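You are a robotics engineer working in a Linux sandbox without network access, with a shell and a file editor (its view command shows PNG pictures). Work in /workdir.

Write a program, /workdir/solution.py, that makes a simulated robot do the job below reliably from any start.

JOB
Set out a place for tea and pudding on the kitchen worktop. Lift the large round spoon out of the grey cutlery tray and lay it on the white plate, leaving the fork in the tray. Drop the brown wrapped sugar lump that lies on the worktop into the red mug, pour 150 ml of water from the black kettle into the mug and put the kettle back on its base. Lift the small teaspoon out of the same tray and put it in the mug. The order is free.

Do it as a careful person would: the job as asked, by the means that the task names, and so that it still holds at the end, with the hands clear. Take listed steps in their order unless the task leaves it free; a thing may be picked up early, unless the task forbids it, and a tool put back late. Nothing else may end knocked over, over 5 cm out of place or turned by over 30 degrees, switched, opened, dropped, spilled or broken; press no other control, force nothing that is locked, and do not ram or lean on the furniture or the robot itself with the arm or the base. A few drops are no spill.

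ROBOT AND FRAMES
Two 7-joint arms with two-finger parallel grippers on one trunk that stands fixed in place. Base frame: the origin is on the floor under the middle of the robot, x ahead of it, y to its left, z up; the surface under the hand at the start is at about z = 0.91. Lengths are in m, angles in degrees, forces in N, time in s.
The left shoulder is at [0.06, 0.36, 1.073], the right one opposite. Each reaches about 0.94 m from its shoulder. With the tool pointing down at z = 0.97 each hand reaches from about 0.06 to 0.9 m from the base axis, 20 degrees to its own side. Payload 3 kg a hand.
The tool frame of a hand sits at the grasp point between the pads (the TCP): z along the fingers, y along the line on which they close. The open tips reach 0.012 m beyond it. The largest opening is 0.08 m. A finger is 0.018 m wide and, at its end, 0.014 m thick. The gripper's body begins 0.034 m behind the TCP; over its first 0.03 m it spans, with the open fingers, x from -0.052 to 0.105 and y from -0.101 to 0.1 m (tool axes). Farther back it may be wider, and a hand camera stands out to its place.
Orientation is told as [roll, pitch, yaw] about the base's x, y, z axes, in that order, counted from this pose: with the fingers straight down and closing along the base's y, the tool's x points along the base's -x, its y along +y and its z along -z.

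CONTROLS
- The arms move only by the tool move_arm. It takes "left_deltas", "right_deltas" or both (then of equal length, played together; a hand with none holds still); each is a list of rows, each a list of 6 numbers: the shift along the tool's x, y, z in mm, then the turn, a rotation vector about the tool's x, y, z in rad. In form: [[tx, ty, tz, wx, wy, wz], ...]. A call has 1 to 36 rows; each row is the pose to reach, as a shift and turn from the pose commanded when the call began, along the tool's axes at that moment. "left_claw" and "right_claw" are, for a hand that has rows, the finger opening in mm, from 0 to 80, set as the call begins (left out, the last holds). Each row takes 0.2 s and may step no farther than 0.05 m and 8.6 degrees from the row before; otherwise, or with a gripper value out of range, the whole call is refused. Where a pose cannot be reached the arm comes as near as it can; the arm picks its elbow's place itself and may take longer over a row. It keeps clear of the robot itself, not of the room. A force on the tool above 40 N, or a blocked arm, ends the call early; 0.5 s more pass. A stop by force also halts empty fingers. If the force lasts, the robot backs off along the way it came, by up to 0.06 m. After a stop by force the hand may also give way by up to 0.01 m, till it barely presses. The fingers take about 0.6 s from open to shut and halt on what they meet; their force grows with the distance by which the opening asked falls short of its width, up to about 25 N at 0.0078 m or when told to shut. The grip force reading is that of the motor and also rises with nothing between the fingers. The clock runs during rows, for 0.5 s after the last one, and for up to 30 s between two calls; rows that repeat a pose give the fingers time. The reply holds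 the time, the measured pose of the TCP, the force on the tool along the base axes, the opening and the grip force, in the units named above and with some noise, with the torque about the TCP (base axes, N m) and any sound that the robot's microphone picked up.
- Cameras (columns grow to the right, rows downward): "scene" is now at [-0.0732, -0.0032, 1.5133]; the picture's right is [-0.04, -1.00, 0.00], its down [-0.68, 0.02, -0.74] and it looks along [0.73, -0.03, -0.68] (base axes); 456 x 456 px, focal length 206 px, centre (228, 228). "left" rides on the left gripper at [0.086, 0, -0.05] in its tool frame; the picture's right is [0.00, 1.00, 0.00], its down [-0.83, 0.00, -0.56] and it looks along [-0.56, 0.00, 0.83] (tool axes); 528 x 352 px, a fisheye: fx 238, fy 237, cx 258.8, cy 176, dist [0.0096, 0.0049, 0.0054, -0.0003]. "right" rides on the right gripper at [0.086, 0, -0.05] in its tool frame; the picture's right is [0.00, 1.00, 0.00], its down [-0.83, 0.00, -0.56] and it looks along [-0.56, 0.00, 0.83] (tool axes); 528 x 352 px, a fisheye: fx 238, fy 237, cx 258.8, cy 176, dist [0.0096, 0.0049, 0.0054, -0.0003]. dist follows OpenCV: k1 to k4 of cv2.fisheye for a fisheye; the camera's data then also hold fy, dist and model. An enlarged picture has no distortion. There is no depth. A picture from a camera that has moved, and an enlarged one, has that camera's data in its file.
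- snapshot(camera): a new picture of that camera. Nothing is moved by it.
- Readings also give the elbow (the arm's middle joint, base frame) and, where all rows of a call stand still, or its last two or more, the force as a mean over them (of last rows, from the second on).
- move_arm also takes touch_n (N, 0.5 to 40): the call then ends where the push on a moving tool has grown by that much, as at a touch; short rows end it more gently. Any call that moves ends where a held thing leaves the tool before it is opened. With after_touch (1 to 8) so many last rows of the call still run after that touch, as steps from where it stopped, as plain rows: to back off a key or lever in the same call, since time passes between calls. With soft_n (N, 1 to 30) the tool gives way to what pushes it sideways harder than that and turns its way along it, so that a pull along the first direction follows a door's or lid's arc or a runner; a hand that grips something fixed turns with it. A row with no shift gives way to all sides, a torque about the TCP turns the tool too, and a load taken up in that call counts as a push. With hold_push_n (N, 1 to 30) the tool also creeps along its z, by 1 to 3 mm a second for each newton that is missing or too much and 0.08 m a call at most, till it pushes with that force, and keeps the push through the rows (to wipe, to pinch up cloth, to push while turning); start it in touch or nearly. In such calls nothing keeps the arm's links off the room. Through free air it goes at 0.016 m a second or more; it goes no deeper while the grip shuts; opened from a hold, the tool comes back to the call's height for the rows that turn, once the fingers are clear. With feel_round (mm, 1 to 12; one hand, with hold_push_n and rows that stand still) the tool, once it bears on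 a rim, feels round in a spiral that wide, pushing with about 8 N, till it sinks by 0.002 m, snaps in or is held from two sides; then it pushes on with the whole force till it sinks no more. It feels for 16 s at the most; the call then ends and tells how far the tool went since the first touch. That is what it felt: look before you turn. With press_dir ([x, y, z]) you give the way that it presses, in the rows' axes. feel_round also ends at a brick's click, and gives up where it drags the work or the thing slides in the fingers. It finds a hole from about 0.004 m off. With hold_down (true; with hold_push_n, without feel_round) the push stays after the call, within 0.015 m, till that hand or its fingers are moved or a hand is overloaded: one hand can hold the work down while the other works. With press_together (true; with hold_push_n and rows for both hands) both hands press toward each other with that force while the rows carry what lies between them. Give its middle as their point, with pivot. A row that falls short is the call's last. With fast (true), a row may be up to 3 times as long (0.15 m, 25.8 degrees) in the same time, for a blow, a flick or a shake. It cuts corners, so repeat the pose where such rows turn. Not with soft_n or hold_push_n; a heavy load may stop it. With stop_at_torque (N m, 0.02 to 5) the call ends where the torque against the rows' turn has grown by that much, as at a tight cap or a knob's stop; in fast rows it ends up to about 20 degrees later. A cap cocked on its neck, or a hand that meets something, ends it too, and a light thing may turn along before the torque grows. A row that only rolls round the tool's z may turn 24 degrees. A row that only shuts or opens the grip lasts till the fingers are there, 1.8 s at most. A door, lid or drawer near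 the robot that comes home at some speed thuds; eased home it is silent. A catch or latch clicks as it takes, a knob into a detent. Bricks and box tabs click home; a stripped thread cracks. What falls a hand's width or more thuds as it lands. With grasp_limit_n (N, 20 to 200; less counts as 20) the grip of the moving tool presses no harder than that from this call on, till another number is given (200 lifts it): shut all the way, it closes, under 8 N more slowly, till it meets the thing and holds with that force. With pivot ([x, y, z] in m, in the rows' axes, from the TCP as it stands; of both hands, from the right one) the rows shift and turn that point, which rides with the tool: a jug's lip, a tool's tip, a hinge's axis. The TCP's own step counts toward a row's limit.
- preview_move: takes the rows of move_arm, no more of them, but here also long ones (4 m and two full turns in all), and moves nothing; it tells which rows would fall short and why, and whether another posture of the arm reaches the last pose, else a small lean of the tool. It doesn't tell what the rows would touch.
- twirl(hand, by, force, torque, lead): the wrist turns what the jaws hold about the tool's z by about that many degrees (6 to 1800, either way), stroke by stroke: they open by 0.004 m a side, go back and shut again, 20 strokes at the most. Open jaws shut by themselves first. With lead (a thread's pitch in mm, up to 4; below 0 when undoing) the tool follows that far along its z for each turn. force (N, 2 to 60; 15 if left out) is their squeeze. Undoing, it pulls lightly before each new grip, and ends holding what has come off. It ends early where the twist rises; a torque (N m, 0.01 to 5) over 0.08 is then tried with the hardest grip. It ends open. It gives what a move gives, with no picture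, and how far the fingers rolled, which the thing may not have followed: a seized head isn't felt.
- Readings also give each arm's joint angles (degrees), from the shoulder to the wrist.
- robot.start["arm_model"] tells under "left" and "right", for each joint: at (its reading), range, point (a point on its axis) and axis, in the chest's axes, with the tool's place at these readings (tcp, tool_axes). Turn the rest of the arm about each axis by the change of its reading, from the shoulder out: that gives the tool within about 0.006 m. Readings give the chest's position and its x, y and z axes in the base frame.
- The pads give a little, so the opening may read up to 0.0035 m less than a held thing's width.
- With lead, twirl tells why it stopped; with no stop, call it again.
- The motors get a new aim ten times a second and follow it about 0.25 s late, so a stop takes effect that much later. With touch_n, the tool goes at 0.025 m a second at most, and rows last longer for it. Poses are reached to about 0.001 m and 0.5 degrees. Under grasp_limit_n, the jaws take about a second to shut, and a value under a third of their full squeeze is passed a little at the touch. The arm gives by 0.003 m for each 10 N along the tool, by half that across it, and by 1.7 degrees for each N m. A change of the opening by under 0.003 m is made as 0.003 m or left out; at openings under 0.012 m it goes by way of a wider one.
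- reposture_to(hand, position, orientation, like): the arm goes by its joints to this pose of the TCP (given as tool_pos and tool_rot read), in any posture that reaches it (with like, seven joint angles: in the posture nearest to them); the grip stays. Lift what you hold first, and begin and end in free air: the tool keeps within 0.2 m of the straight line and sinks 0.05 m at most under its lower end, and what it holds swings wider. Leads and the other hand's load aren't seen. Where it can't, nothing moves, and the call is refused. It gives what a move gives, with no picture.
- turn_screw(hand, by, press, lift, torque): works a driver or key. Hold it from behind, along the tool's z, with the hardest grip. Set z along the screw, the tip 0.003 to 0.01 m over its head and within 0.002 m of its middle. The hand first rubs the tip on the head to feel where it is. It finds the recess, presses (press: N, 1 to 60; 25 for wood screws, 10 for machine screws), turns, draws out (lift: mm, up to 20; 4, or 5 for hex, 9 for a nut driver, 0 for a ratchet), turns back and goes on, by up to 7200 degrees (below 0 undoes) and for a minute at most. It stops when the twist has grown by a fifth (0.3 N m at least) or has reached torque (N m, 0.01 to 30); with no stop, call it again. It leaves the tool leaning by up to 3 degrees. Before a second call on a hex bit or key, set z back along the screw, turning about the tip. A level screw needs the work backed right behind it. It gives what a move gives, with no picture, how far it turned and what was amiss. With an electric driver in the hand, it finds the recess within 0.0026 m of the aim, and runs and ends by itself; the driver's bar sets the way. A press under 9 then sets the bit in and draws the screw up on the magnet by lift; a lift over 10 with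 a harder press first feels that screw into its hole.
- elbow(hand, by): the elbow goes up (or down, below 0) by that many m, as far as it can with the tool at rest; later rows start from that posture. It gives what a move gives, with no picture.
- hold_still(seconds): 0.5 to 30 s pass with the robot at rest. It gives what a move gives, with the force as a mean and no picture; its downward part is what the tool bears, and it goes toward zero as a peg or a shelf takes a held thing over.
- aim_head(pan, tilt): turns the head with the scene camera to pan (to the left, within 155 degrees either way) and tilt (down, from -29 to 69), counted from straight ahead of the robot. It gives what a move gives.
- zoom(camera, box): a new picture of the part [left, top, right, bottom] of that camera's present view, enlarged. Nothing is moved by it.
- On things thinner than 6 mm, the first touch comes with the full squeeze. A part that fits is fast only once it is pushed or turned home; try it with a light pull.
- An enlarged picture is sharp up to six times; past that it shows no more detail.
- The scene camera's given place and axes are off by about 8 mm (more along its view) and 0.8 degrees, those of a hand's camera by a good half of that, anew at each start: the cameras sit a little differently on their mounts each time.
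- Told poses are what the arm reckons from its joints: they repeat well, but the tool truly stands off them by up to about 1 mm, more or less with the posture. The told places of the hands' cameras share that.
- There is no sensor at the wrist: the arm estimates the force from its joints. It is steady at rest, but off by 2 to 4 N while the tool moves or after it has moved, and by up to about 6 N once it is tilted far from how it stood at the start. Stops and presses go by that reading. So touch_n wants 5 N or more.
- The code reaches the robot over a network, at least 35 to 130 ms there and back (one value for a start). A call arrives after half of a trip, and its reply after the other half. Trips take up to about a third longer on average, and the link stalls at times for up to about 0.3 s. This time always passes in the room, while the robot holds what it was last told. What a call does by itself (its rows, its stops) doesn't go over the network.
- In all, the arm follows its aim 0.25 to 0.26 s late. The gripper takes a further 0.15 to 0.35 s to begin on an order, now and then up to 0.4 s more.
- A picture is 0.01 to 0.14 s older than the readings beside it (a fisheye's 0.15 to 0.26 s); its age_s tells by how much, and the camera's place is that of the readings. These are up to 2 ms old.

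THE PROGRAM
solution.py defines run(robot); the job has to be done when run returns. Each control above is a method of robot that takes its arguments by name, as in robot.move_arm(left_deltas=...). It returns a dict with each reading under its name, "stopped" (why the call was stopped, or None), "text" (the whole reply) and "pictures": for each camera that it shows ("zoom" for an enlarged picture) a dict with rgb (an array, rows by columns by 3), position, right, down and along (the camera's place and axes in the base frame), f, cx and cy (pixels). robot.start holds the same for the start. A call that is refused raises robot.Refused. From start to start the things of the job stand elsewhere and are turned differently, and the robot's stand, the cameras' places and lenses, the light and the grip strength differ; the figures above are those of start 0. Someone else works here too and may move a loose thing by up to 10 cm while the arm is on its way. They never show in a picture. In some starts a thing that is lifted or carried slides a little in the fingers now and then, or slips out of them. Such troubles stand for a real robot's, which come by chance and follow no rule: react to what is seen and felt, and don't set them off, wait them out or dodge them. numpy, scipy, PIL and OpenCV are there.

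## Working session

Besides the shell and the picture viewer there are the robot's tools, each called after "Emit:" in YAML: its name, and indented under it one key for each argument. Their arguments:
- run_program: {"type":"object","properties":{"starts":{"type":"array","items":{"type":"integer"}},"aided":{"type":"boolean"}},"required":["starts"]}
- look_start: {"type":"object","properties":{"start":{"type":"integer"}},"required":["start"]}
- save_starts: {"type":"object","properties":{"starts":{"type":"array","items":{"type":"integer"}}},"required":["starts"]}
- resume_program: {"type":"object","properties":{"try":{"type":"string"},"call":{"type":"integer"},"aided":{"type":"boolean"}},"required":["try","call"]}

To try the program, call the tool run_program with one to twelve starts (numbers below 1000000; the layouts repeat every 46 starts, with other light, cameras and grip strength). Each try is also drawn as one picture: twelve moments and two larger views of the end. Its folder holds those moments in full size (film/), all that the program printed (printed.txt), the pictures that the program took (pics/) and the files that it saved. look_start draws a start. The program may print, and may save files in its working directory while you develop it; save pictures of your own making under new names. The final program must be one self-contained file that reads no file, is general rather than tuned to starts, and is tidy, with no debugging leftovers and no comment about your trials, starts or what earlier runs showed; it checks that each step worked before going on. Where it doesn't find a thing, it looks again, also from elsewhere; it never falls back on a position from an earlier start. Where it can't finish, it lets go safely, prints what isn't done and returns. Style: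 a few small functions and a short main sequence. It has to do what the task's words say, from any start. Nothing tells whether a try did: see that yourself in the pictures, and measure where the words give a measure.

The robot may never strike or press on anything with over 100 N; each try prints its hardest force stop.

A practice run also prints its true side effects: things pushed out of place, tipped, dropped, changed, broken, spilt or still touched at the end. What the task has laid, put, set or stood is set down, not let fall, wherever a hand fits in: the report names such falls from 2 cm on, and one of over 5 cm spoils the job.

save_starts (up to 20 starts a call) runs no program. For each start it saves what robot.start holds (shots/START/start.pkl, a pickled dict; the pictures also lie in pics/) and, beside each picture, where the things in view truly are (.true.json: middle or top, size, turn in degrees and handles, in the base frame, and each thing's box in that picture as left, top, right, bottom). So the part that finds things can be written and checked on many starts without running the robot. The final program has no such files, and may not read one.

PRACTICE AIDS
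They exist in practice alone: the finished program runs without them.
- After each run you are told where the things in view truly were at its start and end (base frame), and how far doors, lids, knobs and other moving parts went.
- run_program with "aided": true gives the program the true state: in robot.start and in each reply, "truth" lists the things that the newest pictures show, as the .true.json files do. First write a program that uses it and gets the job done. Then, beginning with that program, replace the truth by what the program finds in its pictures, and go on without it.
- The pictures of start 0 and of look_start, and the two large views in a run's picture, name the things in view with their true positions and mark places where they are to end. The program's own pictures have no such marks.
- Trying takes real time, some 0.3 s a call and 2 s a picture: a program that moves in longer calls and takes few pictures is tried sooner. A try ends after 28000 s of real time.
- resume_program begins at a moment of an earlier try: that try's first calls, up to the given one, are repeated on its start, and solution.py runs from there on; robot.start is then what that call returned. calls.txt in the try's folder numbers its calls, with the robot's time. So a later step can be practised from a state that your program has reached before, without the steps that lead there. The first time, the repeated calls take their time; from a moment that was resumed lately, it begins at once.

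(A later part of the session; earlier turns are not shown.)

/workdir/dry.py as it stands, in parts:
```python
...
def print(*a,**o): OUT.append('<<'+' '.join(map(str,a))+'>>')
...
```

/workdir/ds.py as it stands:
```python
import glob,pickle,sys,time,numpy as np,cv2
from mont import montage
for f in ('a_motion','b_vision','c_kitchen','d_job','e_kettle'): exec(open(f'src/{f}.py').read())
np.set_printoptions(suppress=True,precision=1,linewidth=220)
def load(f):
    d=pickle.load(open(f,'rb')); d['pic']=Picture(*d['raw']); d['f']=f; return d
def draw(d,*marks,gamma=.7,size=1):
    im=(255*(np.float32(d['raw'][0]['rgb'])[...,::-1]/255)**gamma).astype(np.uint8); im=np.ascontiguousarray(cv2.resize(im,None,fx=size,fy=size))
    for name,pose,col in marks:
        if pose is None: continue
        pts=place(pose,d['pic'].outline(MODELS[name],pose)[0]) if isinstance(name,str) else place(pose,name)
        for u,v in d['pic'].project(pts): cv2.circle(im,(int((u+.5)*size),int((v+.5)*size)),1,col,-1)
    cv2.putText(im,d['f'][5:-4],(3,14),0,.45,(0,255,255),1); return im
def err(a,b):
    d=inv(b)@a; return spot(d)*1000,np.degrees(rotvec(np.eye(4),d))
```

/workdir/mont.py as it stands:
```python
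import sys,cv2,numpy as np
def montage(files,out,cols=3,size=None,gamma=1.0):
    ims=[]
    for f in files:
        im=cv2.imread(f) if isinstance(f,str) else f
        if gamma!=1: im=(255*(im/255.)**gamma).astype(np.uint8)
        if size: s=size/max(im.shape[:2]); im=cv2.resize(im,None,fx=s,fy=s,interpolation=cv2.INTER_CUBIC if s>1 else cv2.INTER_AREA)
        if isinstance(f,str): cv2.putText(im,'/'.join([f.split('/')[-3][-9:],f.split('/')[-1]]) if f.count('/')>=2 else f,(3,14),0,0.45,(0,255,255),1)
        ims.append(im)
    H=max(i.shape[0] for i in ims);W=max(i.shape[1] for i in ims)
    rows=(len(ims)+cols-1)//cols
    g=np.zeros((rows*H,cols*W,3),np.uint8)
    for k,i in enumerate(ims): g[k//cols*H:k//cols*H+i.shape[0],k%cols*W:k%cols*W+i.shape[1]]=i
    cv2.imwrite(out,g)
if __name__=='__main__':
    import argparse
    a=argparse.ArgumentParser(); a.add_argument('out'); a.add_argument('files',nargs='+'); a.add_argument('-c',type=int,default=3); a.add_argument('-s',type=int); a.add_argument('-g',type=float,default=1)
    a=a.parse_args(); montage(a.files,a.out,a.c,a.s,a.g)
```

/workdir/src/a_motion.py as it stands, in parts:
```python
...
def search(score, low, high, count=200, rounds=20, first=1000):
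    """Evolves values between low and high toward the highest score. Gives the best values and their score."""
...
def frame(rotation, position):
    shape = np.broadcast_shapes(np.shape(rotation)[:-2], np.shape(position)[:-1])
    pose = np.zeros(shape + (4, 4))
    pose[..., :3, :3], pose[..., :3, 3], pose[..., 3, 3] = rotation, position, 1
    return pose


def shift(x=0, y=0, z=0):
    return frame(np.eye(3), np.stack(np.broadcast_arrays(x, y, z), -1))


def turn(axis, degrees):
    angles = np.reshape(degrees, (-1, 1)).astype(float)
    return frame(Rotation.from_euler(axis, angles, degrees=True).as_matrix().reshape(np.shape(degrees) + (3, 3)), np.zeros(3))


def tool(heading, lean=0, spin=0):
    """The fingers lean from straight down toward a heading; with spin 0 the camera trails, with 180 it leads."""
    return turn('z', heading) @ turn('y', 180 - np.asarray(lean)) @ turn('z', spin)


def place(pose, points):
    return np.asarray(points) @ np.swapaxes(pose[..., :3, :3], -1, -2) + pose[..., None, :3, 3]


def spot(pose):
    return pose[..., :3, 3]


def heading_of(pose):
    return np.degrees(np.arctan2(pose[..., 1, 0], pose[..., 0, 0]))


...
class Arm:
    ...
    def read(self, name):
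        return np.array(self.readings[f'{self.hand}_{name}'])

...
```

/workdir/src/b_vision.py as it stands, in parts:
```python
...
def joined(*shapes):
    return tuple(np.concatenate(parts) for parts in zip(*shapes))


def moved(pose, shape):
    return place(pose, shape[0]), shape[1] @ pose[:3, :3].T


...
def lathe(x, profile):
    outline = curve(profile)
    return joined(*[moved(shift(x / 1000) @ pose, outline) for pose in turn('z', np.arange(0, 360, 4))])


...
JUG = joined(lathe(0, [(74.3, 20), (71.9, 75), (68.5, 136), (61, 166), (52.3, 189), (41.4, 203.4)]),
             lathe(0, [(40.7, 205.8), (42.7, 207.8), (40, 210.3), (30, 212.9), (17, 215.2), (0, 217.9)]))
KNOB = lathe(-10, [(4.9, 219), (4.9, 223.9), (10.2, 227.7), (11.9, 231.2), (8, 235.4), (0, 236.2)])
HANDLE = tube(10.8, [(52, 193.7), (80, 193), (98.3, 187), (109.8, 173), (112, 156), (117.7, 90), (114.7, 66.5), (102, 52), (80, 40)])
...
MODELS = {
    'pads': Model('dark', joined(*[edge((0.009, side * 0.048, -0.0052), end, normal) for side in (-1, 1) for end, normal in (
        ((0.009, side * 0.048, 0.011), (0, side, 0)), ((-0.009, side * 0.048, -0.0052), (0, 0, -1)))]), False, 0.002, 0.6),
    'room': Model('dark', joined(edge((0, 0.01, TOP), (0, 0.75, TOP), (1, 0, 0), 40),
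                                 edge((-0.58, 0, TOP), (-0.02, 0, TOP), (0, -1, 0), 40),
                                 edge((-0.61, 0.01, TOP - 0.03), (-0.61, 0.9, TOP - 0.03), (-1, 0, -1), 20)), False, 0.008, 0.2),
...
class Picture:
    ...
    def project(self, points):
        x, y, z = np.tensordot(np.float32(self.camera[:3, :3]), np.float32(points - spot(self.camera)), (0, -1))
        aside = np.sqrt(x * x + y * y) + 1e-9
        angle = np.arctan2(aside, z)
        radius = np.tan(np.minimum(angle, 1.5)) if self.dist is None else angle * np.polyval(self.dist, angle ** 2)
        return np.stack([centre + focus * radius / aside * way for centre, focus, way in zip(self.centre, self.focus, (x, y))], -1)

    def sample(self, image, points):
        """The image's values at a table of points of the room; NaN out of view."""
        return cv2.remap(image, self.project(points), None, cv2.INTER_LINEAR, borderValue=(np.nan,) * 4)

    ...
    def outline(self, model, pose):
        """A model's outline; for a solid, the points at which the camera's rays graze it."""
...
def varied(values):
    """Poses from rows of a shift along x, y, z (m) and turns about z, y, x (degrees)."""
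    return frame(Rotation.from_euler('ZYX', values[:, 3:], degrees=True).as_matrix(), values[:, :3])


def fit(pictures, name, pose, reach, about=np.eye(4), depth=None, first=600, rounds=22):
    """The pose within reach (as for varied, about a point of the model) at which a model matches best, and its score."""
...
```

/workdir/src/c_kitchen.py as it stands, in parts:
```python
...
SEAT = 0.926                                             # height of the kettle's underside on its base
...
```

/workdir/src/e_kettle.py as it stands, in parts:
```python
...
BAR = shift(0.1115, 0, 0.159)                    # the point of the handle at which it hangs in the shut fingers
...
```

View /workdir/runs/038_start31/film.png

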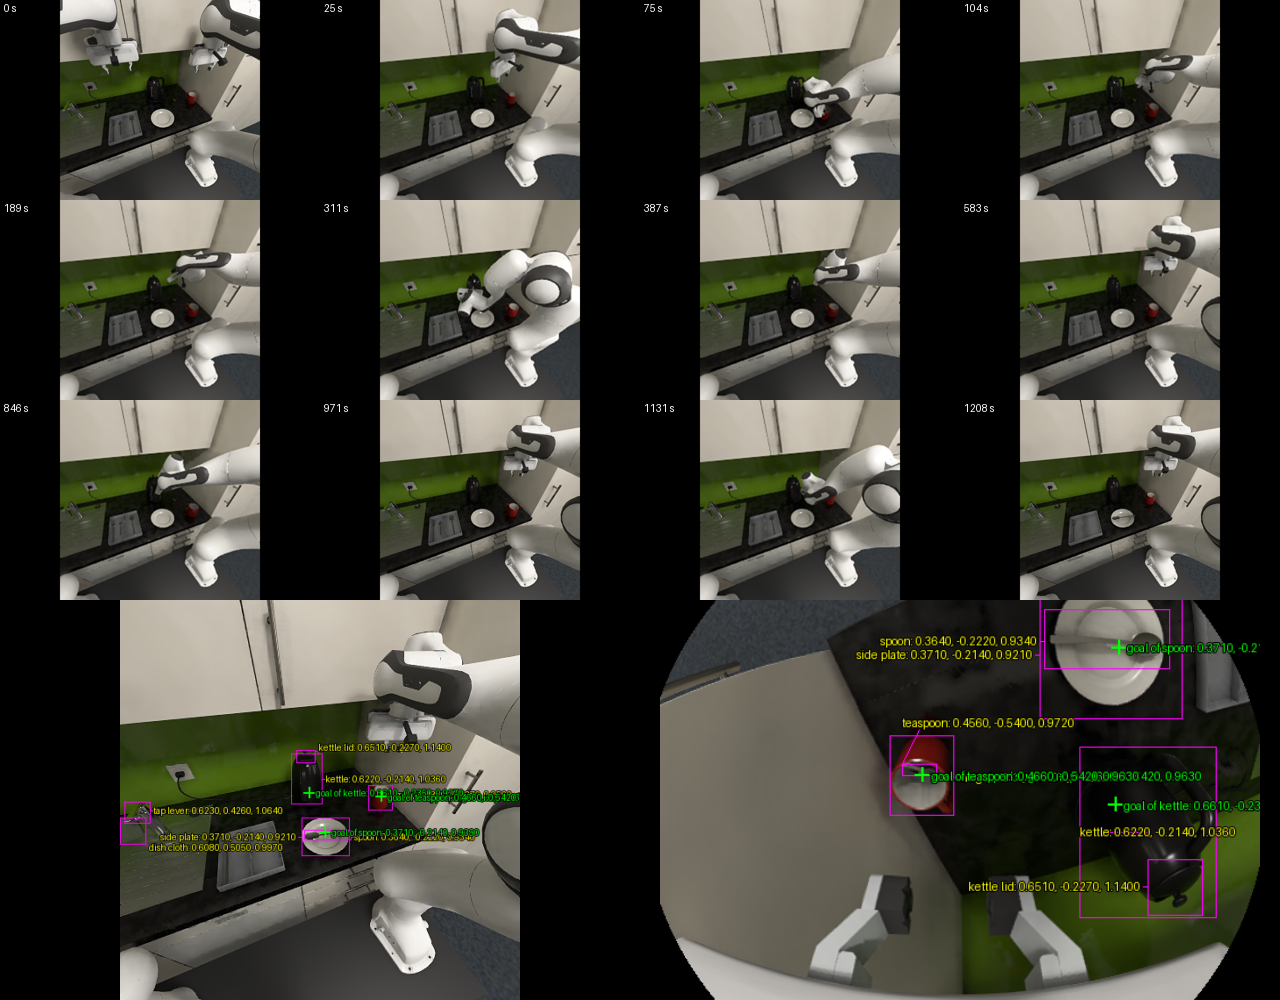

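```bash
cd /workdir; for d in runs/03[678]_*; do echo "## $d"; grep "in hand" $d/log.txt | sed -E 's/.*in hand ([0-9.]+) tcp (\[[^]]*\]) dir (\[[^]]*\]) err (\[[^]]*\]) rot (\[[^]]*\]) true tilt (\[[^]]*\]).*/\1 \4 \5 \6/' | awk '{a[NR]=$0} END {for(i=1;i<=NR;i++) if (i<=3||i>NR-3) print a[i]}'; done
```

```text
## runs/036_start4
0.5 [ 4.9 -1.5  0.1] [-0.4 -1.4 -0.5] [ 0.8 -0. ]
0.47 [-2.3 -4.4 -1. ] [-0.9  0.7  0.9] [ 3.1 -0.8]
0.44 [ 3.3  0.9 -2. ] [ 0.4 -1.3 -0.1] [66.3 -0. ]
0.49 [4.5 0.5 3.3] [ 0.8 -1.2  0. ] [-0.8  0.9]
0.5 [ 5.2 -1.7  2.1] [-0.2 -1.3  0.2] [-0.7 -0.1]
0.5 [ 3.9 -2.   2.9] [-0.4 -0.9 -0.4] [-1.2 -0.1]
## runs/036_start9
0.56 [ 2.7 -2.9  0.8] [-0.6 -0.5 -0.9] [ 0.5 -0.1]
0.55 [-7.9  0.4 -0.5] [0.4 2.4 0.2] [ 3.3 -1.2]
0.5 [ 2.2  0.7 -0.9] [ 0.5 -0.1 -0.5] [66.8 -0.2]
0.53 [0.8 0.7 1.3] [ 0.6 -1.3 -0.7] [1.4 0.2]
0.54 [ 5.9 -2.4  2.6] [-0.7 -2.5 -0.6] [ 1. -1.]
0.54 [ 5.2 -1.6  0.4] [ 0.  -1.6 -0.4] [-1.6 -0.4]
## runs/037_start13
0.55 [ 1.8  5.7 -2.1] [ 0.  -0.9 -0.6] [-0. -0.]
0.53 [ 5.   5.6 -2. ] [-0.2 -3.2 -1.2] [ 0.9 -0. ]
0.45 [ 4.7  2.2 -0.2] [-0.  -2.4 -0.5] [63.1  0.4]
0.51 [ 4.6  5.2 -2.3] [ 0.  -2.7 -0.9] [-3.5  0.4]
0.52 [ 4.9  5.1 -2.6] [-0.  -3.  -0.8] [-1.8 -0.1]
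0.52 [ 5.5  5.5 -1.8] [ 0.2 -2.5 -0.3] [-1.5 -0.3]
## runs/037_start21
0.53 [ 1.8  3.1 -1.9] [-0.2 -0.7 -0.6] [ 0.  -0.1]
0.5 [ 1.8  4.9 -2. ] [ 0.4 -1.5 -1.5] [ 1.6 -1.1]
0.46 [ 4.7  1.1 -1.6] [-0.4 -1.6 -0.8] [63.5  0.5]
0.51 [ 3.8  3.  -1.7] [-0.2 -1.9 -1.1] [-4.3  0.2]
0.52 [4.3 3.1 1. ] [ 0.1 -1.5 -1.3] [-1.2  0.3]
0.51 [ 7.8  0.8 -1.4] [-0.9 -3.1 -1.3] [-2.8 -0.2]
## runs/037_start31
## runs/037_start42
0.54 [-0.6  1.3  1.2] [-0.2 -0.4 -0.8] [ 0.8 -0. ]
0.52 [-8.   2.9 -0.1] [0.2 2.8 0.3] [3.  1.3]
0.49 [ 1.3  1.1 -0. ] [-0.3  0.1  0.1] [69.   1.2]
0.5 [-7.1  3.7 -0. ] [0.6 2.1 0.3] [2.7 0.6]
0.53 [-1.4  1.9 -0. ] [0.2 0.1 0.2] [ 2.5 -0.5]
0.54 [0.3 0.7 0.2] [-0.5 -1.1  0.4] [ 0.1 -0. ]
## runs/038_start1
0.55 [-2.8  3.8  1. ] [ 1.   0.1 -0.7] [0.1 0. ]
0.55 [ 3.8 -0.1  3.3] [-0.4 -2.8  0. ] [ 1.1 -0.5]
0.48 [ 3.3 -0.8  0.6] [-0.2 -0.9 -0.1] [64.5 -0. ]
0.54 [1.4 0.8 0.8] [-0.  -1.9 -0.6] [-4.4  1.2]
0.54 [3.3 1.1 1. ] [ 0.2 -1.9  0.1] [-2.3  1.1]
0.54 [4.7 1.9 0.7] [ 0.4 -2.4 -0. ] [-2.7  0.4]
## runs/038_start31
0.55 [-9.3  4.1  1.9] [ 0.4  2.1 -0.6] [ 0.1 -0. ]
0.53 [2.1 2.9 3.4] [ 0.5 -2.3  0.1] [0.6 0.1]
0.55 [-7.7  2.2  2.6] [-0.   1.5 -0.3] [-4.   0.7]
0.51 [-30.   11.2   4.7] [ 2.6 10.8 -0.5] [ 6.6 -2.4]
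0.51 [-17.7  10.    2.6] [ 2.6  5.8 -0.5] [ 7.1 -1.8]
0.52 [-13.5   7.7   2.3] [ 1.7  4.4 -1.4] [ 1.2 -1.3]
## runs/038_start45
## runs/038_start6
0.56 [ 4.7 -0.6 -1. ] [-0.2 -2.3 -0.8] [-0.2  0. ]
0.55 [ 4.9 -1.1  0.5] [-0.3 -3.3 -1. ] [ 1.  -0.2]
0.43 [ 6.3 -2.8 -0.4] [-0.4 -2.1 -0.3] [64.1  0.5]
0.56 [ 5.6  0.6 -1.1] [ 0.2 -3.1 -0.9] [-3.6 -0.6]
0.56 [ 3.4 -0.5  1.6] [-0.1 -2.  -0.6] [-1.  -0.1]
0.56 [4.2 1.4 2.4] [ 0.5 -1.7 -0.2] [-1.2 -0. ]
```

```bash
cd /workdir; export OMP_NUM_THREADS=1; cat > h3.py <<'E'
from ds import *
ims=[]
for f in sys.argv[1:]:
    d=load(glob.glob(f+'*')[0]); T=d['true']['kettle']
    ims.append(draw(d,('kettle',T,(0,255,0)),gamma=.5,size=1.5))
montage(ims,'mine/h3.png',2) if False else cv2.imwrite('mine/h3.png',np.vstack([np.hstack(ims[i:i+2]) for i in range(0,len(ims),2)]))
E
python3 h3.py runs/038_start31/d100 runs/038_start31/d190 runs/038_start31/d369 $(ls runs/038_start1/d*pour_water* | head -1)
```

```text
(no output)
```

View /workdir/mine/h3.png

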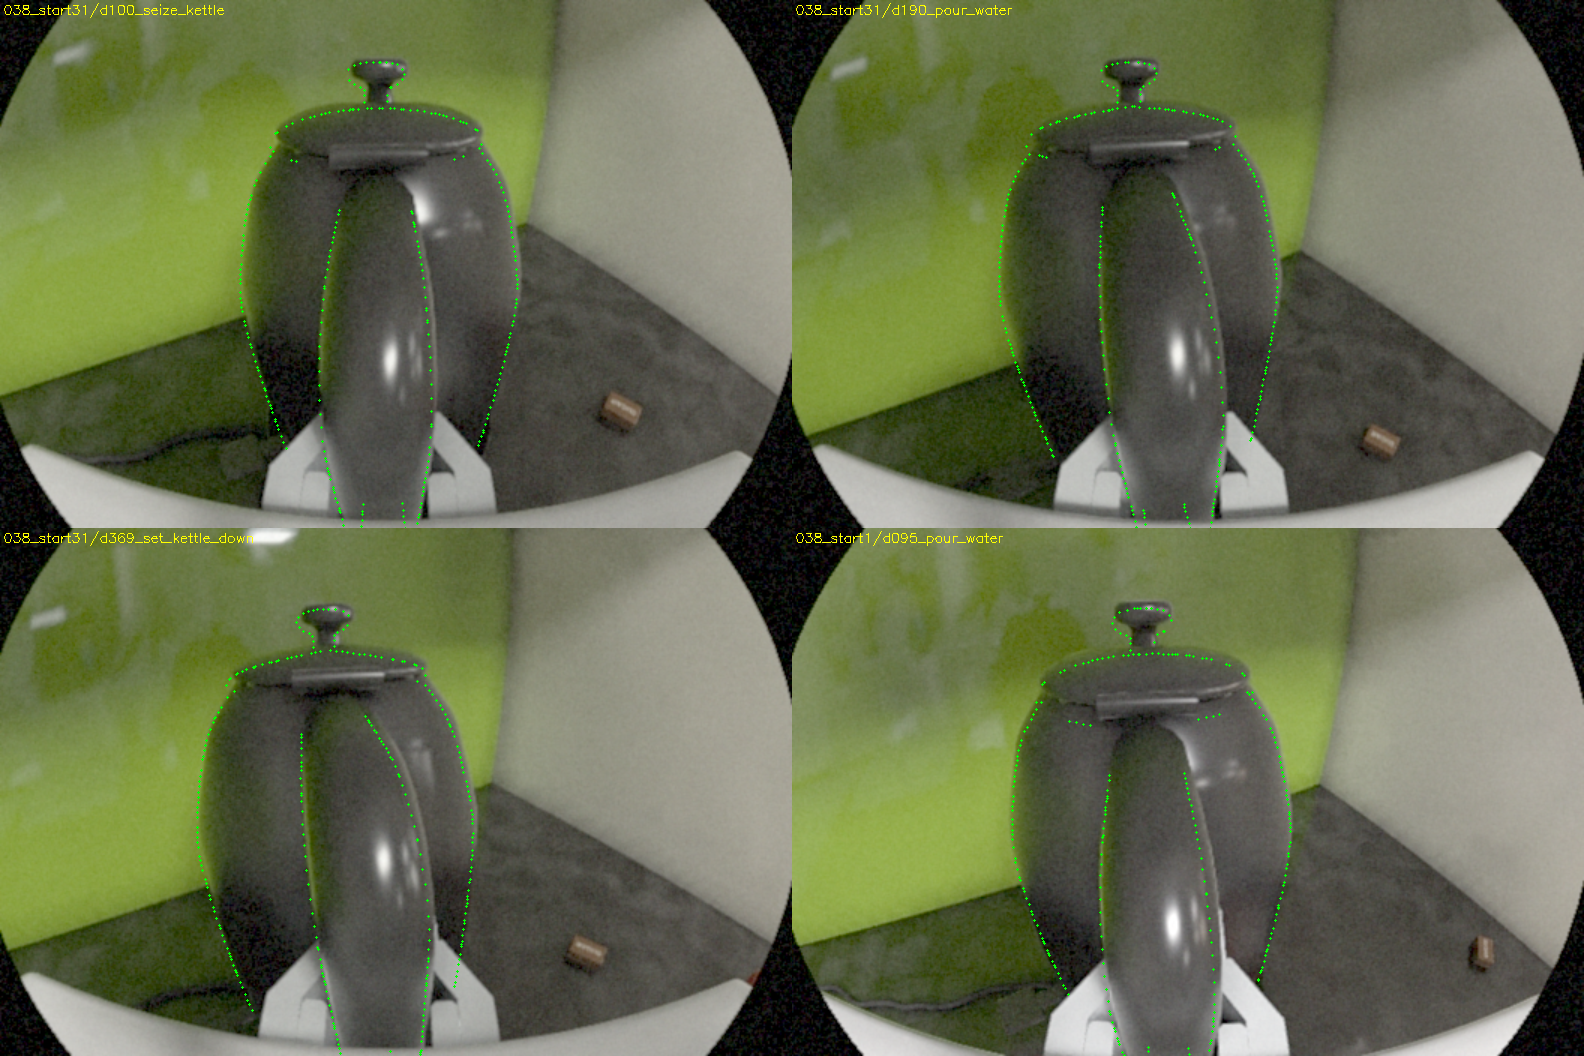

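```bash
cd /workdir; export OMP_NUM_THREADS=1; cat > h4.py <<'E'
from ds import *
for run in sorted(glob.glob('runs/03[4678]_*')):
    rows=[]
    for f in sorted(glob.glob(run+'/d*.pkl')):
        w=f.split('/d')[-1][4:-4]
        if w not in ('seize_kettle','pour_water','gauge','set_kettle_down'): continue
        d=pickle.load(open(f,'rb')); T=d['true']['kettle']
        if T is None or d['raw'][0].get('model')!='fisheye': continue
        tl=d['tools'][d['camera']]; g=inv(T)@tl; b=spot(g@shift(z=-.0183))*1000
        rows.append('%s %s %s pitch %.1f roll %.1f'%(f.split('/d')[-1][:3],w[:5],b,np.degrees(np.arcsin(g[2,2])),np.degrees(np.arcsin(g[2,1]))))
    if rows: print(run); print('\n'.join(r for i,r in enumerate(rows) if 'gauge' not in r or i in (2,6) or 'gauge' not in rows[min(i+1,len(rows)-1)]))
E
python3 h4.py | head -130
```

```text
runs/034_start2
132 seize [111.3   1.7 152.1] pitch -0.0 roll 0.0
135 pour_ [111.9   1.6 151.1] pitch 2.0 roll 0.3
201 set_k [111.4   2.3 157.9] pitch 1.6 roll 0.0
204 set_k [111.6   1.8 158. ] pitch 1.6 roll -0.2
208 set_k [111.6   2.4 158.1] pitch 1.4 roll 0.3
runs/034_start5
096 seize [111.4   1.2 152.7] pitch -0.3 roll 0.1
099 pour_ [112.3  -0.1 150.4] pitch 3.1 roll 0.7
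156 set_k [111.7   0.3 158.8] pitch 0.5 roll 0.5
159 set_k [111.7   0.2 160.8] pitch 1.0 roll -0.3
163 set_k [111.7   0.4 158.7] pitch 0.5 roll 0.7
runs/036_start4
095 seize [112.   -0.6 152.8] pitch -0.3 roll 0.2
098 pour_ [112.5   0.2 150.6] pitch 3.0 roll 0.5
102 gauge [112.5   0.1 155.1] pitch -10.2 roll 0.9
134 gauge [112.4   0.1 155.5] pitch -11.0 roll 0.9
174 gauge [112.4   0.  155.1] pitch -11.0 roll 0.8
182 set_k [112.5  -0.7 160.4] pitch 2.6 roll 1.3
185 set_k [112.2   0.3 159.5] pitch 2.2 roll 0.4
189 set_k [112.4  -0.3 159.5] pitch 2.5 roll 0.2
runs/036_start9
112 seize [112.1  -0.6 151.9] pitch 0.1 roll 0.3
115 pour_ [112.4   0.1 150.2] pitch 3.7 roll 0.6
119 gauge [112.3   0.6 155.6] pitch -10.4 roll 1.0
151 gauge [112.3  -0.  156.3] pitch -11.2 roll 1.1
191 gauge [112.4   0.3 156. ] pitch -11.3 roll 0.9
199 set_k [110.3  -1.2 162.8] pitch 0.3 roll 1.2
202 set_k [110.2   0.7 162.6] pitch 0.4 roll -0.0
206 set_k [112.    0.2 158.6] pitch 1.4 roll 0.5
runs/037_start13
101 seize [111.4   1.4 153.1] pitch 0.0 roll -0.0
104 pour_ [110.    1.5 160.1] pitch -0.0 roll 0.0
108 gauge [110.9  -0.1 162.5] pitch -11.5 roll 0.3
140 gauge [110.7   0.  163.1] pitch -12.6 roll 0.4
188 gauge [110.9   0.1 163.4] pitch -13.5 roll 0.2
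196 set_k [110.    2.3 160.8] pitch -3.0 roll -0.2
199 set_k [109.8   1.8 160.9] pitch -2.9 roll -0.1
203 set_k [110.2   2.2 160.7] pitch -2.8 roll -0.1
256 seize [110.5   1.9 154.3] pitch -0.0 roll 0.1
259 pour_ [110.3   1.6 156.6] pitch 1.5 roll 0.6
263 gauge [110.8  -0.  162.2] pitch -11.3 roll 0.7
271 set_k [109.7   1.6 160.3] pitch -2.5 roll 0.7
274 set_k [109.4   1.8 160.6] pitch -2.6 roll 0.7
278 set_k [109.4   2.3 160.2] pitch -2.4 roll 0.7
runs/037_start21
124 seize [111.8   1.  152.2] pitch -0.0 roll 0.0
127 pour_ [111.9   0.1 158.6] pitch 1.5 roll 0.5
131 gauge [111.6  -0.3 162.5] pitch -11.4 roll 0.8
163 gauge [111.6   0.  162.5] pitch -12.3 roll 0.7
211 gauge [111.4  -0.1 163. ] pitch -13.1 roll 0.8
219 set_k [110.9   0.2 161.5] pitch -2.7 roll 0.3
222 set_k [111.3  -0.5 162.2] pitch -1.4 roll 0.5
226 set_k [111.    0.2 161.9] pitch -2.8 roll 0.3
runs/037_start42
091 seize [112.8  -2.1 152.5] pitch -0.5 roll -0.1
094 pour_ [113.8  -0.8 150.4] pitch 3.2 roll -0.9
098 gauge [113.3   0.6 153.6] pitch -8.9 roll -1.5
130 gauge [113.1   0.  153.7] pitch -10.6 roll -1.0
170 gauge [112.8   0.9 153.4] pitch -11.1 roll -0.9
178 set_k [113.8  -1.  157.3] pitch 3.2 roll -1.1
181 set_k [113.5  -1.5 157.3] pitch 3.5 roll -1.4
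185 set_k [112.6  -0.6 157.4] pitch 3.8 roll -1.5
runs/038_start1
092 seize [112.   -0.7 152.7] pitch -0.0 roll -0.0
095 pour_ [110.9   0.9 163.6] pitch -0.0 roll -0.0
099 gauge [112.3   0.5 161.7] pitch -10.8 roll 0.6
131 gauge [112.2   0.4 161.6] pitch -11.6 roll 0.7
179 gauge [112.    0.6 161.5] pitch -11.9 roll 0.6
187 set_k [111.3   0.2 161.9] pitch -1.9 roll -0.1
190 set_k [111.5   0.  162. ] pitch -1.7 roll -0.2
194 set_k [111.2  -0.  161.8] pitch -2.0 roll -0.1
runs/038_start31
100 seize [111.4   0.3 154.6] pitch -0.0 roll -0.0
103 pour_ [110.6   0.5 161.5] pitch 0.0 roll 0.0
107 gauge [112.1  -0.2 162.1] pitch -10.7 roll 0.1
112 set_k [110.4   0.5 161.2] pitch -1.5 roll -0.9
115 set_k [111.4   1.  161.7] pitch -0.8 roll -0.6
119 set_k [110.7   0.4 161.4] pitch -1.7 roll -1.0
122 set_k [110.9   0.3 161. ] pitch -1.4 roll -1.0
125 set_k [110.8   1.1 162.1] pitch -0.3 roll -1.1
129 set_k [110.8   0.6 160.9] pitch -1.3 roll -1.1
132 set_k [111.7   0.1 161.3] pitch -0.1 roll -1.1
135 set_k [111.1  -0.3 162.1] pitch -0.5 roll -0.8
139 set_k [110.7   0.6 160.8] pitch -1.3 roll -1.2
187 seize [110.9   0.7 153. ] pitch -0.2 roll 0.2
190 pour_ [112.3  -0.  150.4] pitch 2.0 roll 0.7
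192 set_k [112.3  -0.3 150.6] pitch 2.1 roll 0.7
195 set_k [111.4  -0.4 152.7] pitch 1.7 roll 0.9
199 set_k [110.3   0.5 154.2] pitch 1.3 roll 0.6
202 set_k [112.2   0.4 150.4] pitch 2.4 roll 0.6
205 set_k [112.3  -0.3 151. ] pitch 3.4 roll 0.8
209 set_k [112.2   0.5 150.3] pitch 2.7 roll 0.5
275 seize [  36.9 -107.   144.8] pitch 2.3 roll -2.6
278 pour_ [  40.  -108.4  199.8] pitch 2.3 roll -2.6
280 set_k [  40.  -108.4  199.8] pitch 2.3 roll -2.6
283 set_k [  42.8 -118.   151.9] pitch -7.5 roll -3.6
287 set_k [  39.1 -115.9  128. ] pitch 0.3 roll -0.5
361 seize [112.9   0.5 139.1] pitch 3.5 roll 0.0
364 pour_ [111.8   0.6 145.3] pitch 8.3 roll 0.1
366 set_k [111.9   0.4 145.1] pitch 8.4 roll 0.1
369 set_k [111.6   0.3 144.9] pitch 8.5 roll 0.2
373 set_k [111.7   0.4 144.9] pitch 8.0 roll 0.2
376 set_k [111.8   0.5 145.2] pitch 8.2 roll 0.3
379 set_k [111.7   0.9 145.1] pitch 8.4 roll 0.2
383 set_k [111.8   0.3 144.9] pitch 8.2 roll 0.1
runs/038_start6
088 seize [112.6   0.4 153.7] pitch -0.0 roll 0.0
091 pour_ [110.7  -0.3 162.4] pitch -0.0 roll 0.0
095 gauge [112.4  -0.4 162.1] pitch -10.4 roll -0.1
127 gauge [111.6   0.1 161.8] pitch -12.0 roll -0.2
175 gauge [111.6   0.4 161.9] pitch -12.8 roll -0.2
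183 set_k [111.4  -0.2 162. ] pitch -2.0 roll 1.0
186 set_k [111.8  -0.  162.3] pitch -0.7 roll 0.6
190 set_k [112.    0.  162.7] pitch -0.5 roll 0.6
```

```bash
cd /workdir; export OMP_NUM_THREADS=1; cat > h5.py <<'E'
from ds import *
ims=[]
for f in ['runs/038_start31/d100','runs/038_start31/d190','runs/038_start6/d186','runs/036_start4/d185','runs/037_start42/d181','runs/037_start13/d140','runs/034_start2/d204','runs/036_start9/d151']:
    d=load(glob.glob(f+'*')[0]); T=d['true']['kettle']
    im=draw(d,gamma=.5,size=4)
    u,v=d['pic'].project(place(T,[(0.02,0,.2)]))[0]*4
    im=im[max(0,int(v)-260):,int(u)-390:int(u)+390][:420]
    ims.append(im)
cv2.imwrite('mine/h3.png',np.vstack([np.hstack(ims[i:i+2]) for i in range(0,len(ims),2)]))
E
python3 h5.py
```

```text
(no output)
```

View /workdir/mine/h3.png

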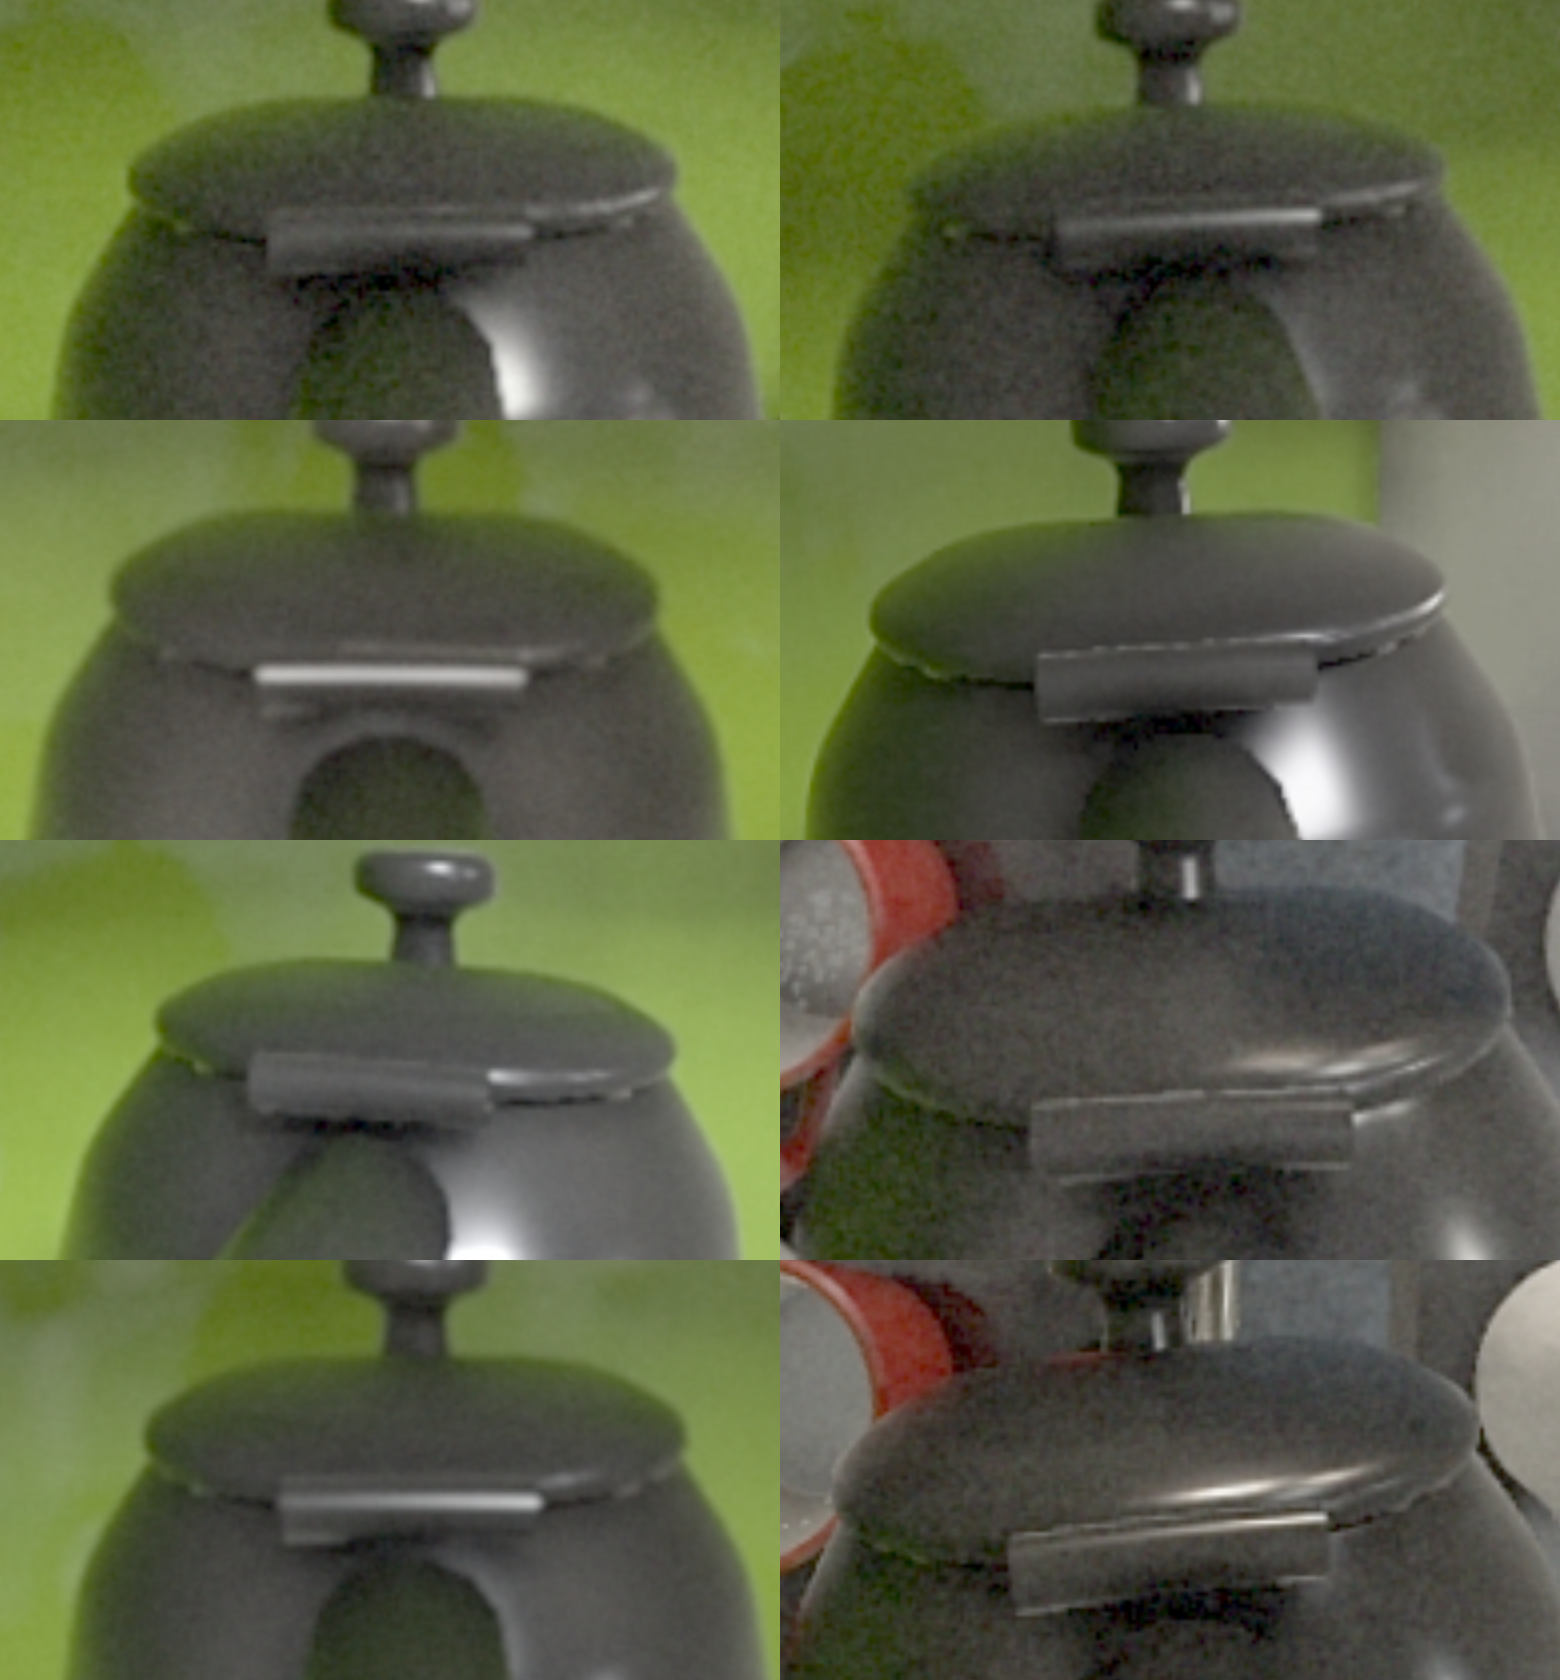

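```bash
cd /workdir; export OMP_NUM_THREADS=1; cat > h6.py <<'E'
from ds import *
def sets():
    for run in sorted(glob.glob('runs/03[4678]_*')):
        cur=None
        for f in sorted(glob.glob(run+'/d*.pkl')):
            w=f.split('/d')[-1][4:-4]
            if w=='seize_kettle':
                if cur: yield cur
                cur=[f]
            elif w in ('pour_water','set_kettle_down') and cur: cur.append(f)
        if cur: yield cur
def detail(p,lo,hi):
    c=p.features['colour']*np.float32([1,W,W]); return cv2.GaussianBlur(c,(0,0),lo)-cv2.GaussianBlur(c,(0,0),hi)
def surface(p,pose):
    pts,n=MODELS['kettle'].shape; eye=spot(inv(pose)@p.camera)
    o,on=p.outline(MODELS['kettle'],pose)
    pts=np.vstack([pts,o+.002*on,o+.004*on])
    pts=pts[pts[:,2]>ZMIN]
    pts=pts[np.argsort(np.linalg.norm(pts-eye,axis=1))]
    return pts[np.unique(p.project(place(pose,pts))//CELL,axis=0,return_index=True)[1]]
W=float(sys.argv[1]); ZMIN=float(sys.argv[2]); CELL=3; HI=float(sys.argv[3])
E=[]
for s in list(sets())[int(sys.argv[4])::int(sys.argv[5])]:
    D=[load(f) for f in s]; d=D[0]; T0=d['true']['kettle']; tl=d['tools'][d['camera']]
    if abs(spot(inv(T0)@tl)[1])>.02 or T0[2,2]<.9995: continue
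    g=BAR@tool(180,90,180)@shift(z=.0183)
    guess=tl@shift(z=-.0183)@frame(g[:3,:3].T,(0,0,0))@inv(BAR); guess=shift(*spot(guess)[:2],SEAT)@turn('z',heading_of(guess))
    seat,_=fit([d['pic']],'kettle',guess,(.002,.002,0,13),BAR,.005); seat,sc=fit([d['pic']],'kettle',seat,(.002,.002,.003,2),BAR)
    pts=surface(d['pic'],seat); out=[]; t=time.time()
    last=inv(tl)@seat
    for e in D[1:]:
        pose=e['tools'][e['camera']]@last
        for lo,reach in ((2,(.002,.002,.013,10,8,4)),(.5,(.001,.001,.004,2,2,1))):
            ref=d['pic'].sample(detail(d['pic'],lo,HI*(1+lo/2)),place(seat,pts)[None]); im=detail(e['pic'],lo,HI*(1+lo/2)); reach=np.array(reach)
            def score(v):
                x=e['pic'].sample(im,place(pose@BAR@varied(v)@inv(BAR),pts)); q=((x-ref)**2)@np.float32([1,1,1]); return -np.nanmean(np.sqrt(q+.01),1)
            v,m=search(score,-reach,reach,150,22,600); pose=pose@BAR@varied(v[None])[0]@inv(BAR)
        T=e['true']['kettle']; er=spot(inv(seat)@pose)-spot(inv(T0)@T); out.append((er*1000).round(0).tolist()); E.append(er*1000)
    print(s[0][5:-17],len(pts),err(seat,T0)[0],'%.0fs'%(time.time()-t),*out,flush=True)
print('rms',np.sqrt(np.mean(np.square(E),0)),'max',np.abs(E).max(0))
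E
(python3 h6.py 0.5 0.1 4 0 2 > mine/a.txt & python3 h6.py 0.5 0.1 4 1 2 > mine/b.txt; wait); cat mine/a.txt mine/b.txt
```

```text
034_start2/d132 4149 [-2.4  4.9 -0.2] 3s [-2.0, -0.0, -0.0] [-3.0, 0.0, 1.0] [-2.0, -1.0, 2.0] [-3.0, -0.0, 1.0]
036_start4/d095 4639 [ 1.8 -0.4  0.5] 4s [-2.0, 1.0, -1.0] [-3.0, 2.0, 4.0] [-3.0, -1.0, 2.0] [-4.0, -1.0, 3.0]
037_start13/d101 4403 [ 0.   5.4 -2.3] 4s [1.0, -0.0, 1.0] [-5.0, 1.0, 1.0] [-1.0, 0.0, 0.0] [-2.0, -1.0, 0.0]
037_start21/d124 4321 [ 1.4  3.3 -2. ] 4s [1.0, -0.0, 0.0] [-0.0, 0.0, 0.0] [-3.0, 0.0, 3.0] [0.0, -0.0, -0.0]
038_start1/d092 4446 [0.5 0.3 1.7] 4s [2.0, -1.0, 2.0] [1.0, -0.0, 0.0] [1.0, -1.0, 0.0] [1.0, -0.0, -0.0]
038_start31/d187 4135 [-3.5  2.7  3. ] 6s [-3.0, 2.0, -1.0] [-3.0, 1.0, -1.0] [-2.0, 2.0, 0.0] [-2.0, 0.0, 1.0] [-4.0, 1.0, -1.0] [-4.0, 2.0, 1.0] [-3.0, 1.0, -1.0]
rms [2.6 0.9 1.4] max [5.  1.6 3.5]
034_start5/d096 4004 [-1.5  2.5  0.2] 3s [-3.0, 1.0, -1.0] [-4.0, 2.0, -1.0] [-5.0, 1.0, 2.0] [-3.0, 1.0, -1.0]
036_start9/d112 4456 [ 1.  -1.3  1.4] 4s [-2.0, -1.0, -0.0] [2.0, -0.0, 2.0] [1.0, -2.0, 2.0] [1.0, -1.0, -0.0]
037_start13/d256 4385 [-0.6  5.  -2.4] 4s [1.0, 0.0, -0.0] [1.0, 0.0, -0.0] [3.0, -0.0, -0.0] [0.0, -1.0, 0.0]
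037_start42/d091 4101 [0.8 0.8 1.5] 4s [-2.0, -0.0, -1.0] [-5.0, -1.0, -1.0] [2.0, 1.0, -1.0] [-1.0, 2.0, -1.0]
038_start31/d100 4017 [-4.   2.6  2. ] 9s [2.0, 0.0, 1.0] [0.0, -1.0, -0.0] [-1.0, -0.0, 2.0] [1.0, -1.0, -0.0] [-0.0, -2.0, -0.0] [-2.0, -2.0, 2.0] [-0.0, -2.0, -0.0] [-3.0, -2.0, 3.0] [-2.0, -1.0, 2.0] [0.0, -3.0, -0.0]
038_start6/d088 4071 [ 0.2  0.4 -0.8] 3s [2.0, -0.0, 1.0] [-2.0, 1.0, 0.0] [-3.0, -1.0, 3.0] [-6.0, 0.0, 4.0]
rms [2.4 1.3 1.5] max [5.6 2.8 4. ]
```

```bash
cd /workdir; export OMP_NUM_THREADS=1; cat > h7.py <<'E'
exec(open('h6.py').read().split("def detail")[0])
mode=sys.argv[1]
if 'h' in mode:
    HINGE=moved(shift(HX:=float(sys.argv[2]),0,float(sys.argv[3]))@turn('x',90),lathe(0,[(4.5,-19),(4.5,0),(4.5,19)]))
    MODELS['kettle']=MODELS['kettle']._replace(shape=joined(JUG,KNOB,HANDLE,HINGE))
E=[];A=[]
for s in list(sets()):
    D=[load(f) for f in s]; d=D[0]; T0=d['true']['kettle']; tl=d['tools'][d['camera']]
    if abs(spot(inv(T0)@tl)[1])>.02 or T0[2,2]<.9995: continue
    g=BAR@tool(180,90,180)@shift(z=.0183)
    guess=tl@shift(z=-.0183)@frame(g[:3,:3].T,(0,0,0))@inv(BAR); guess=shift(*spot(guess)[:2],SEAT)@turn('z',heading_of(guess))
    seat,_=fit([d['pic']],'kettle',guess,(.002,.002,0,13),BAR,.005); seat,sc=fit([d['pic']],'kettle',seat,(.002,.002,.003,2),BAR)
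    out=[]; t=time.time(); last=inv(tl)@seat
    for e in D[1:]:
        pose=e['tools'][e['camera']]@last@shift(z=-.003)
        for reach, depth in (((0.002, 0.002, .008, 13, 6, 4), 0.005), ((0.002, 0.002, 0.003, 2, 2, 2), 0.002)):
            pose, score = fit([e['pic']], 'kettle', pose, reach, BAR, depth, 2000)
        T=e['true']['kettle']; er=spot(inv(seat)@pose)-spot(inv(T0)@T); out.append((er*1000).round(0).tolist()); E.append(er*1000)
    print(s[0][5:-17],err(seat,T0)[0],'%.0fs'%(time.time()-t),*out,flush=True)
print('rms',np.sqrt(np.mean(np.square(E),0)),'max',np.abs(E).max(0))
E
(python3 h7.py o > mine/a.txt & (python3 h6.py 0.25 0.15 3 0 1 | tail -1;  python3 h6.py 1 0.05 6 0 1 | tail -1 ) > mine/b.txt; wait); cat mine/a.txt mine/b.txt; grep -n "def kettle_true" -A25 dev.py
```

```text
034_start2/d132 [-2.4  4.9 -0.2] 2s [6.0, 2.0, -1.0] [4.0, 2.0, 2.0] [4.0, 2.0, 2.0] [3.0, 3.0, 1.0]
034_start5/d096 [-1.5  2.5  0.2] 2s [7.0, -2.0, -1.0] [4.0, -0.0, -1.0] [7.0, -4.0, 2.0] [8.0, -0.0, -1.0]
036_start4/d095 [ 1.7 -0.4  0.6] 2s [4.0, 0.0, -1.0] [0.0, 1.0, 3.0] [1.0, -1.0, 1.0] [3.0, -1.0, 2.0]
036_start9/d112 [ 1.  -1.3  1.5] 2s [4.0, -1.0, -1.0] [5.0, 4.0, 0.0] [3.0, 1.0, 1.0] [5.0, 1.0, -1.0]
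037_start13/d101 [ 0.1  5.7 -2. ] 2s [6.0, 1.0, 1.0] [3.0, 1.0, -2.0] [5.0, 1.0, -2.0] [5.0, 1.0, -1.0]
037_start13/d256 [-0.6  5.  -2.4] 2s [5.0, 1.0, 0.0] [7.0, 1.0, -1.0] [4.0, -2.0, -0.0] [5.0, 0.0, 1.0]
037_start21/d124 [ 0.7  3.6 -1.9] 2s [-2.0, 1.0, -0.0] [3.0, -1.0, -0.0] [4.0, 1.0, 3.0] [6.0, -3.0, 0.0]
037_start42/d091 [0.8 0.8 1.5] 2s [-6.0, 2.0, -2.0] [7.0, -3.0, -1.0] [0.0, 1.0, -2.0] [-0.0, 0.0, -2.0]
038_start1/d092 [0.4 0.3 1.9] 2s [4.0, -0.0, 1.0] [4.0, 2.0, -1.0] [3.0, 1.0, -1.0] [0.0, 1.0, -0.0]
038_start31/d100 [-3.3  2.6  1.1] 6s [-8.0, 4.0, 2.0] [-3.0, 3.0, 0.0] [-5.0, 2.0, 1.0] [-3.0, 1.0, 2.0] [-5.0, 2.0, 1.0] [-7.0, 1.0, 2.0] [-4.0, 2.0, 0.0] [-1.0, -1.0, 4.0] [4.0, 0.0, 3.0] [-3.0, 3.0, 1.0]
038_start31/d187 [-3.5  2.7  2.8] 4s [-1.0, 1.0, -1.0] [2.0, 1.0, -1.0] [1.0, 2.0, 0.0] [2.0, 0.0, 0.0] [5.0, 0.0, -1.0] [-6.0, 3.0, 1.0] [4.0, 1.0, -1.0]
038_start6/d088 [ 0.3  0.4 -0.8] 2s [5.0, -1.0, 1.0] [3.0, -0.0, -1.0] [3.0, -2.0, 3.0] [2.0, -1.0, 3.0]
rms [4.4 1.7 1.5] max [8.4 4.2 3.6]
rms [2.6 1.8 1.4] max [6.6 8.  3.7]
rms [2.4 1.5 1.5] max [4.8 4.8 3.9]
70:def kettle_true(truth):
71-    T={t['name']:t for t in truth}; a=[];c=[]
72-    if 'kettle' not in T: return None
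73-    for (n,key),v in KREF.items():
74-        if n in T: a.append(v); c.append(np.ravel(T[n][key]))
75-    if len(a)<4: return None
76-    a=np.array(a);c=np.array(c)
77-    R=Rot.align_vectors(c-c.mean(0),a-a.mean(0))[0].as_matrix()
78-    return c.mean(0)-R@a.mean(0),R
79-def simulate(A,q,rows,dist,extra=None):
80-    worst=1; qs=[]
81-    for p,Q in rows:
82-        q,e=A.ik(p,Q,q,iters=20); qs.append(q)
83-        if e>2e-3: return -1,q
84-    qs=np.array(qs)
85-    return (dist(A.spheres(qs))-A.r).min(),qs[-1]
86-def variant(n):
87-    import os
88-    f='/workdir/mine/counter'; i=int(open(f).read()) if os.path.exists(f) else 0
89-    open(f,'w').write(str(i+1)); return i%n
```

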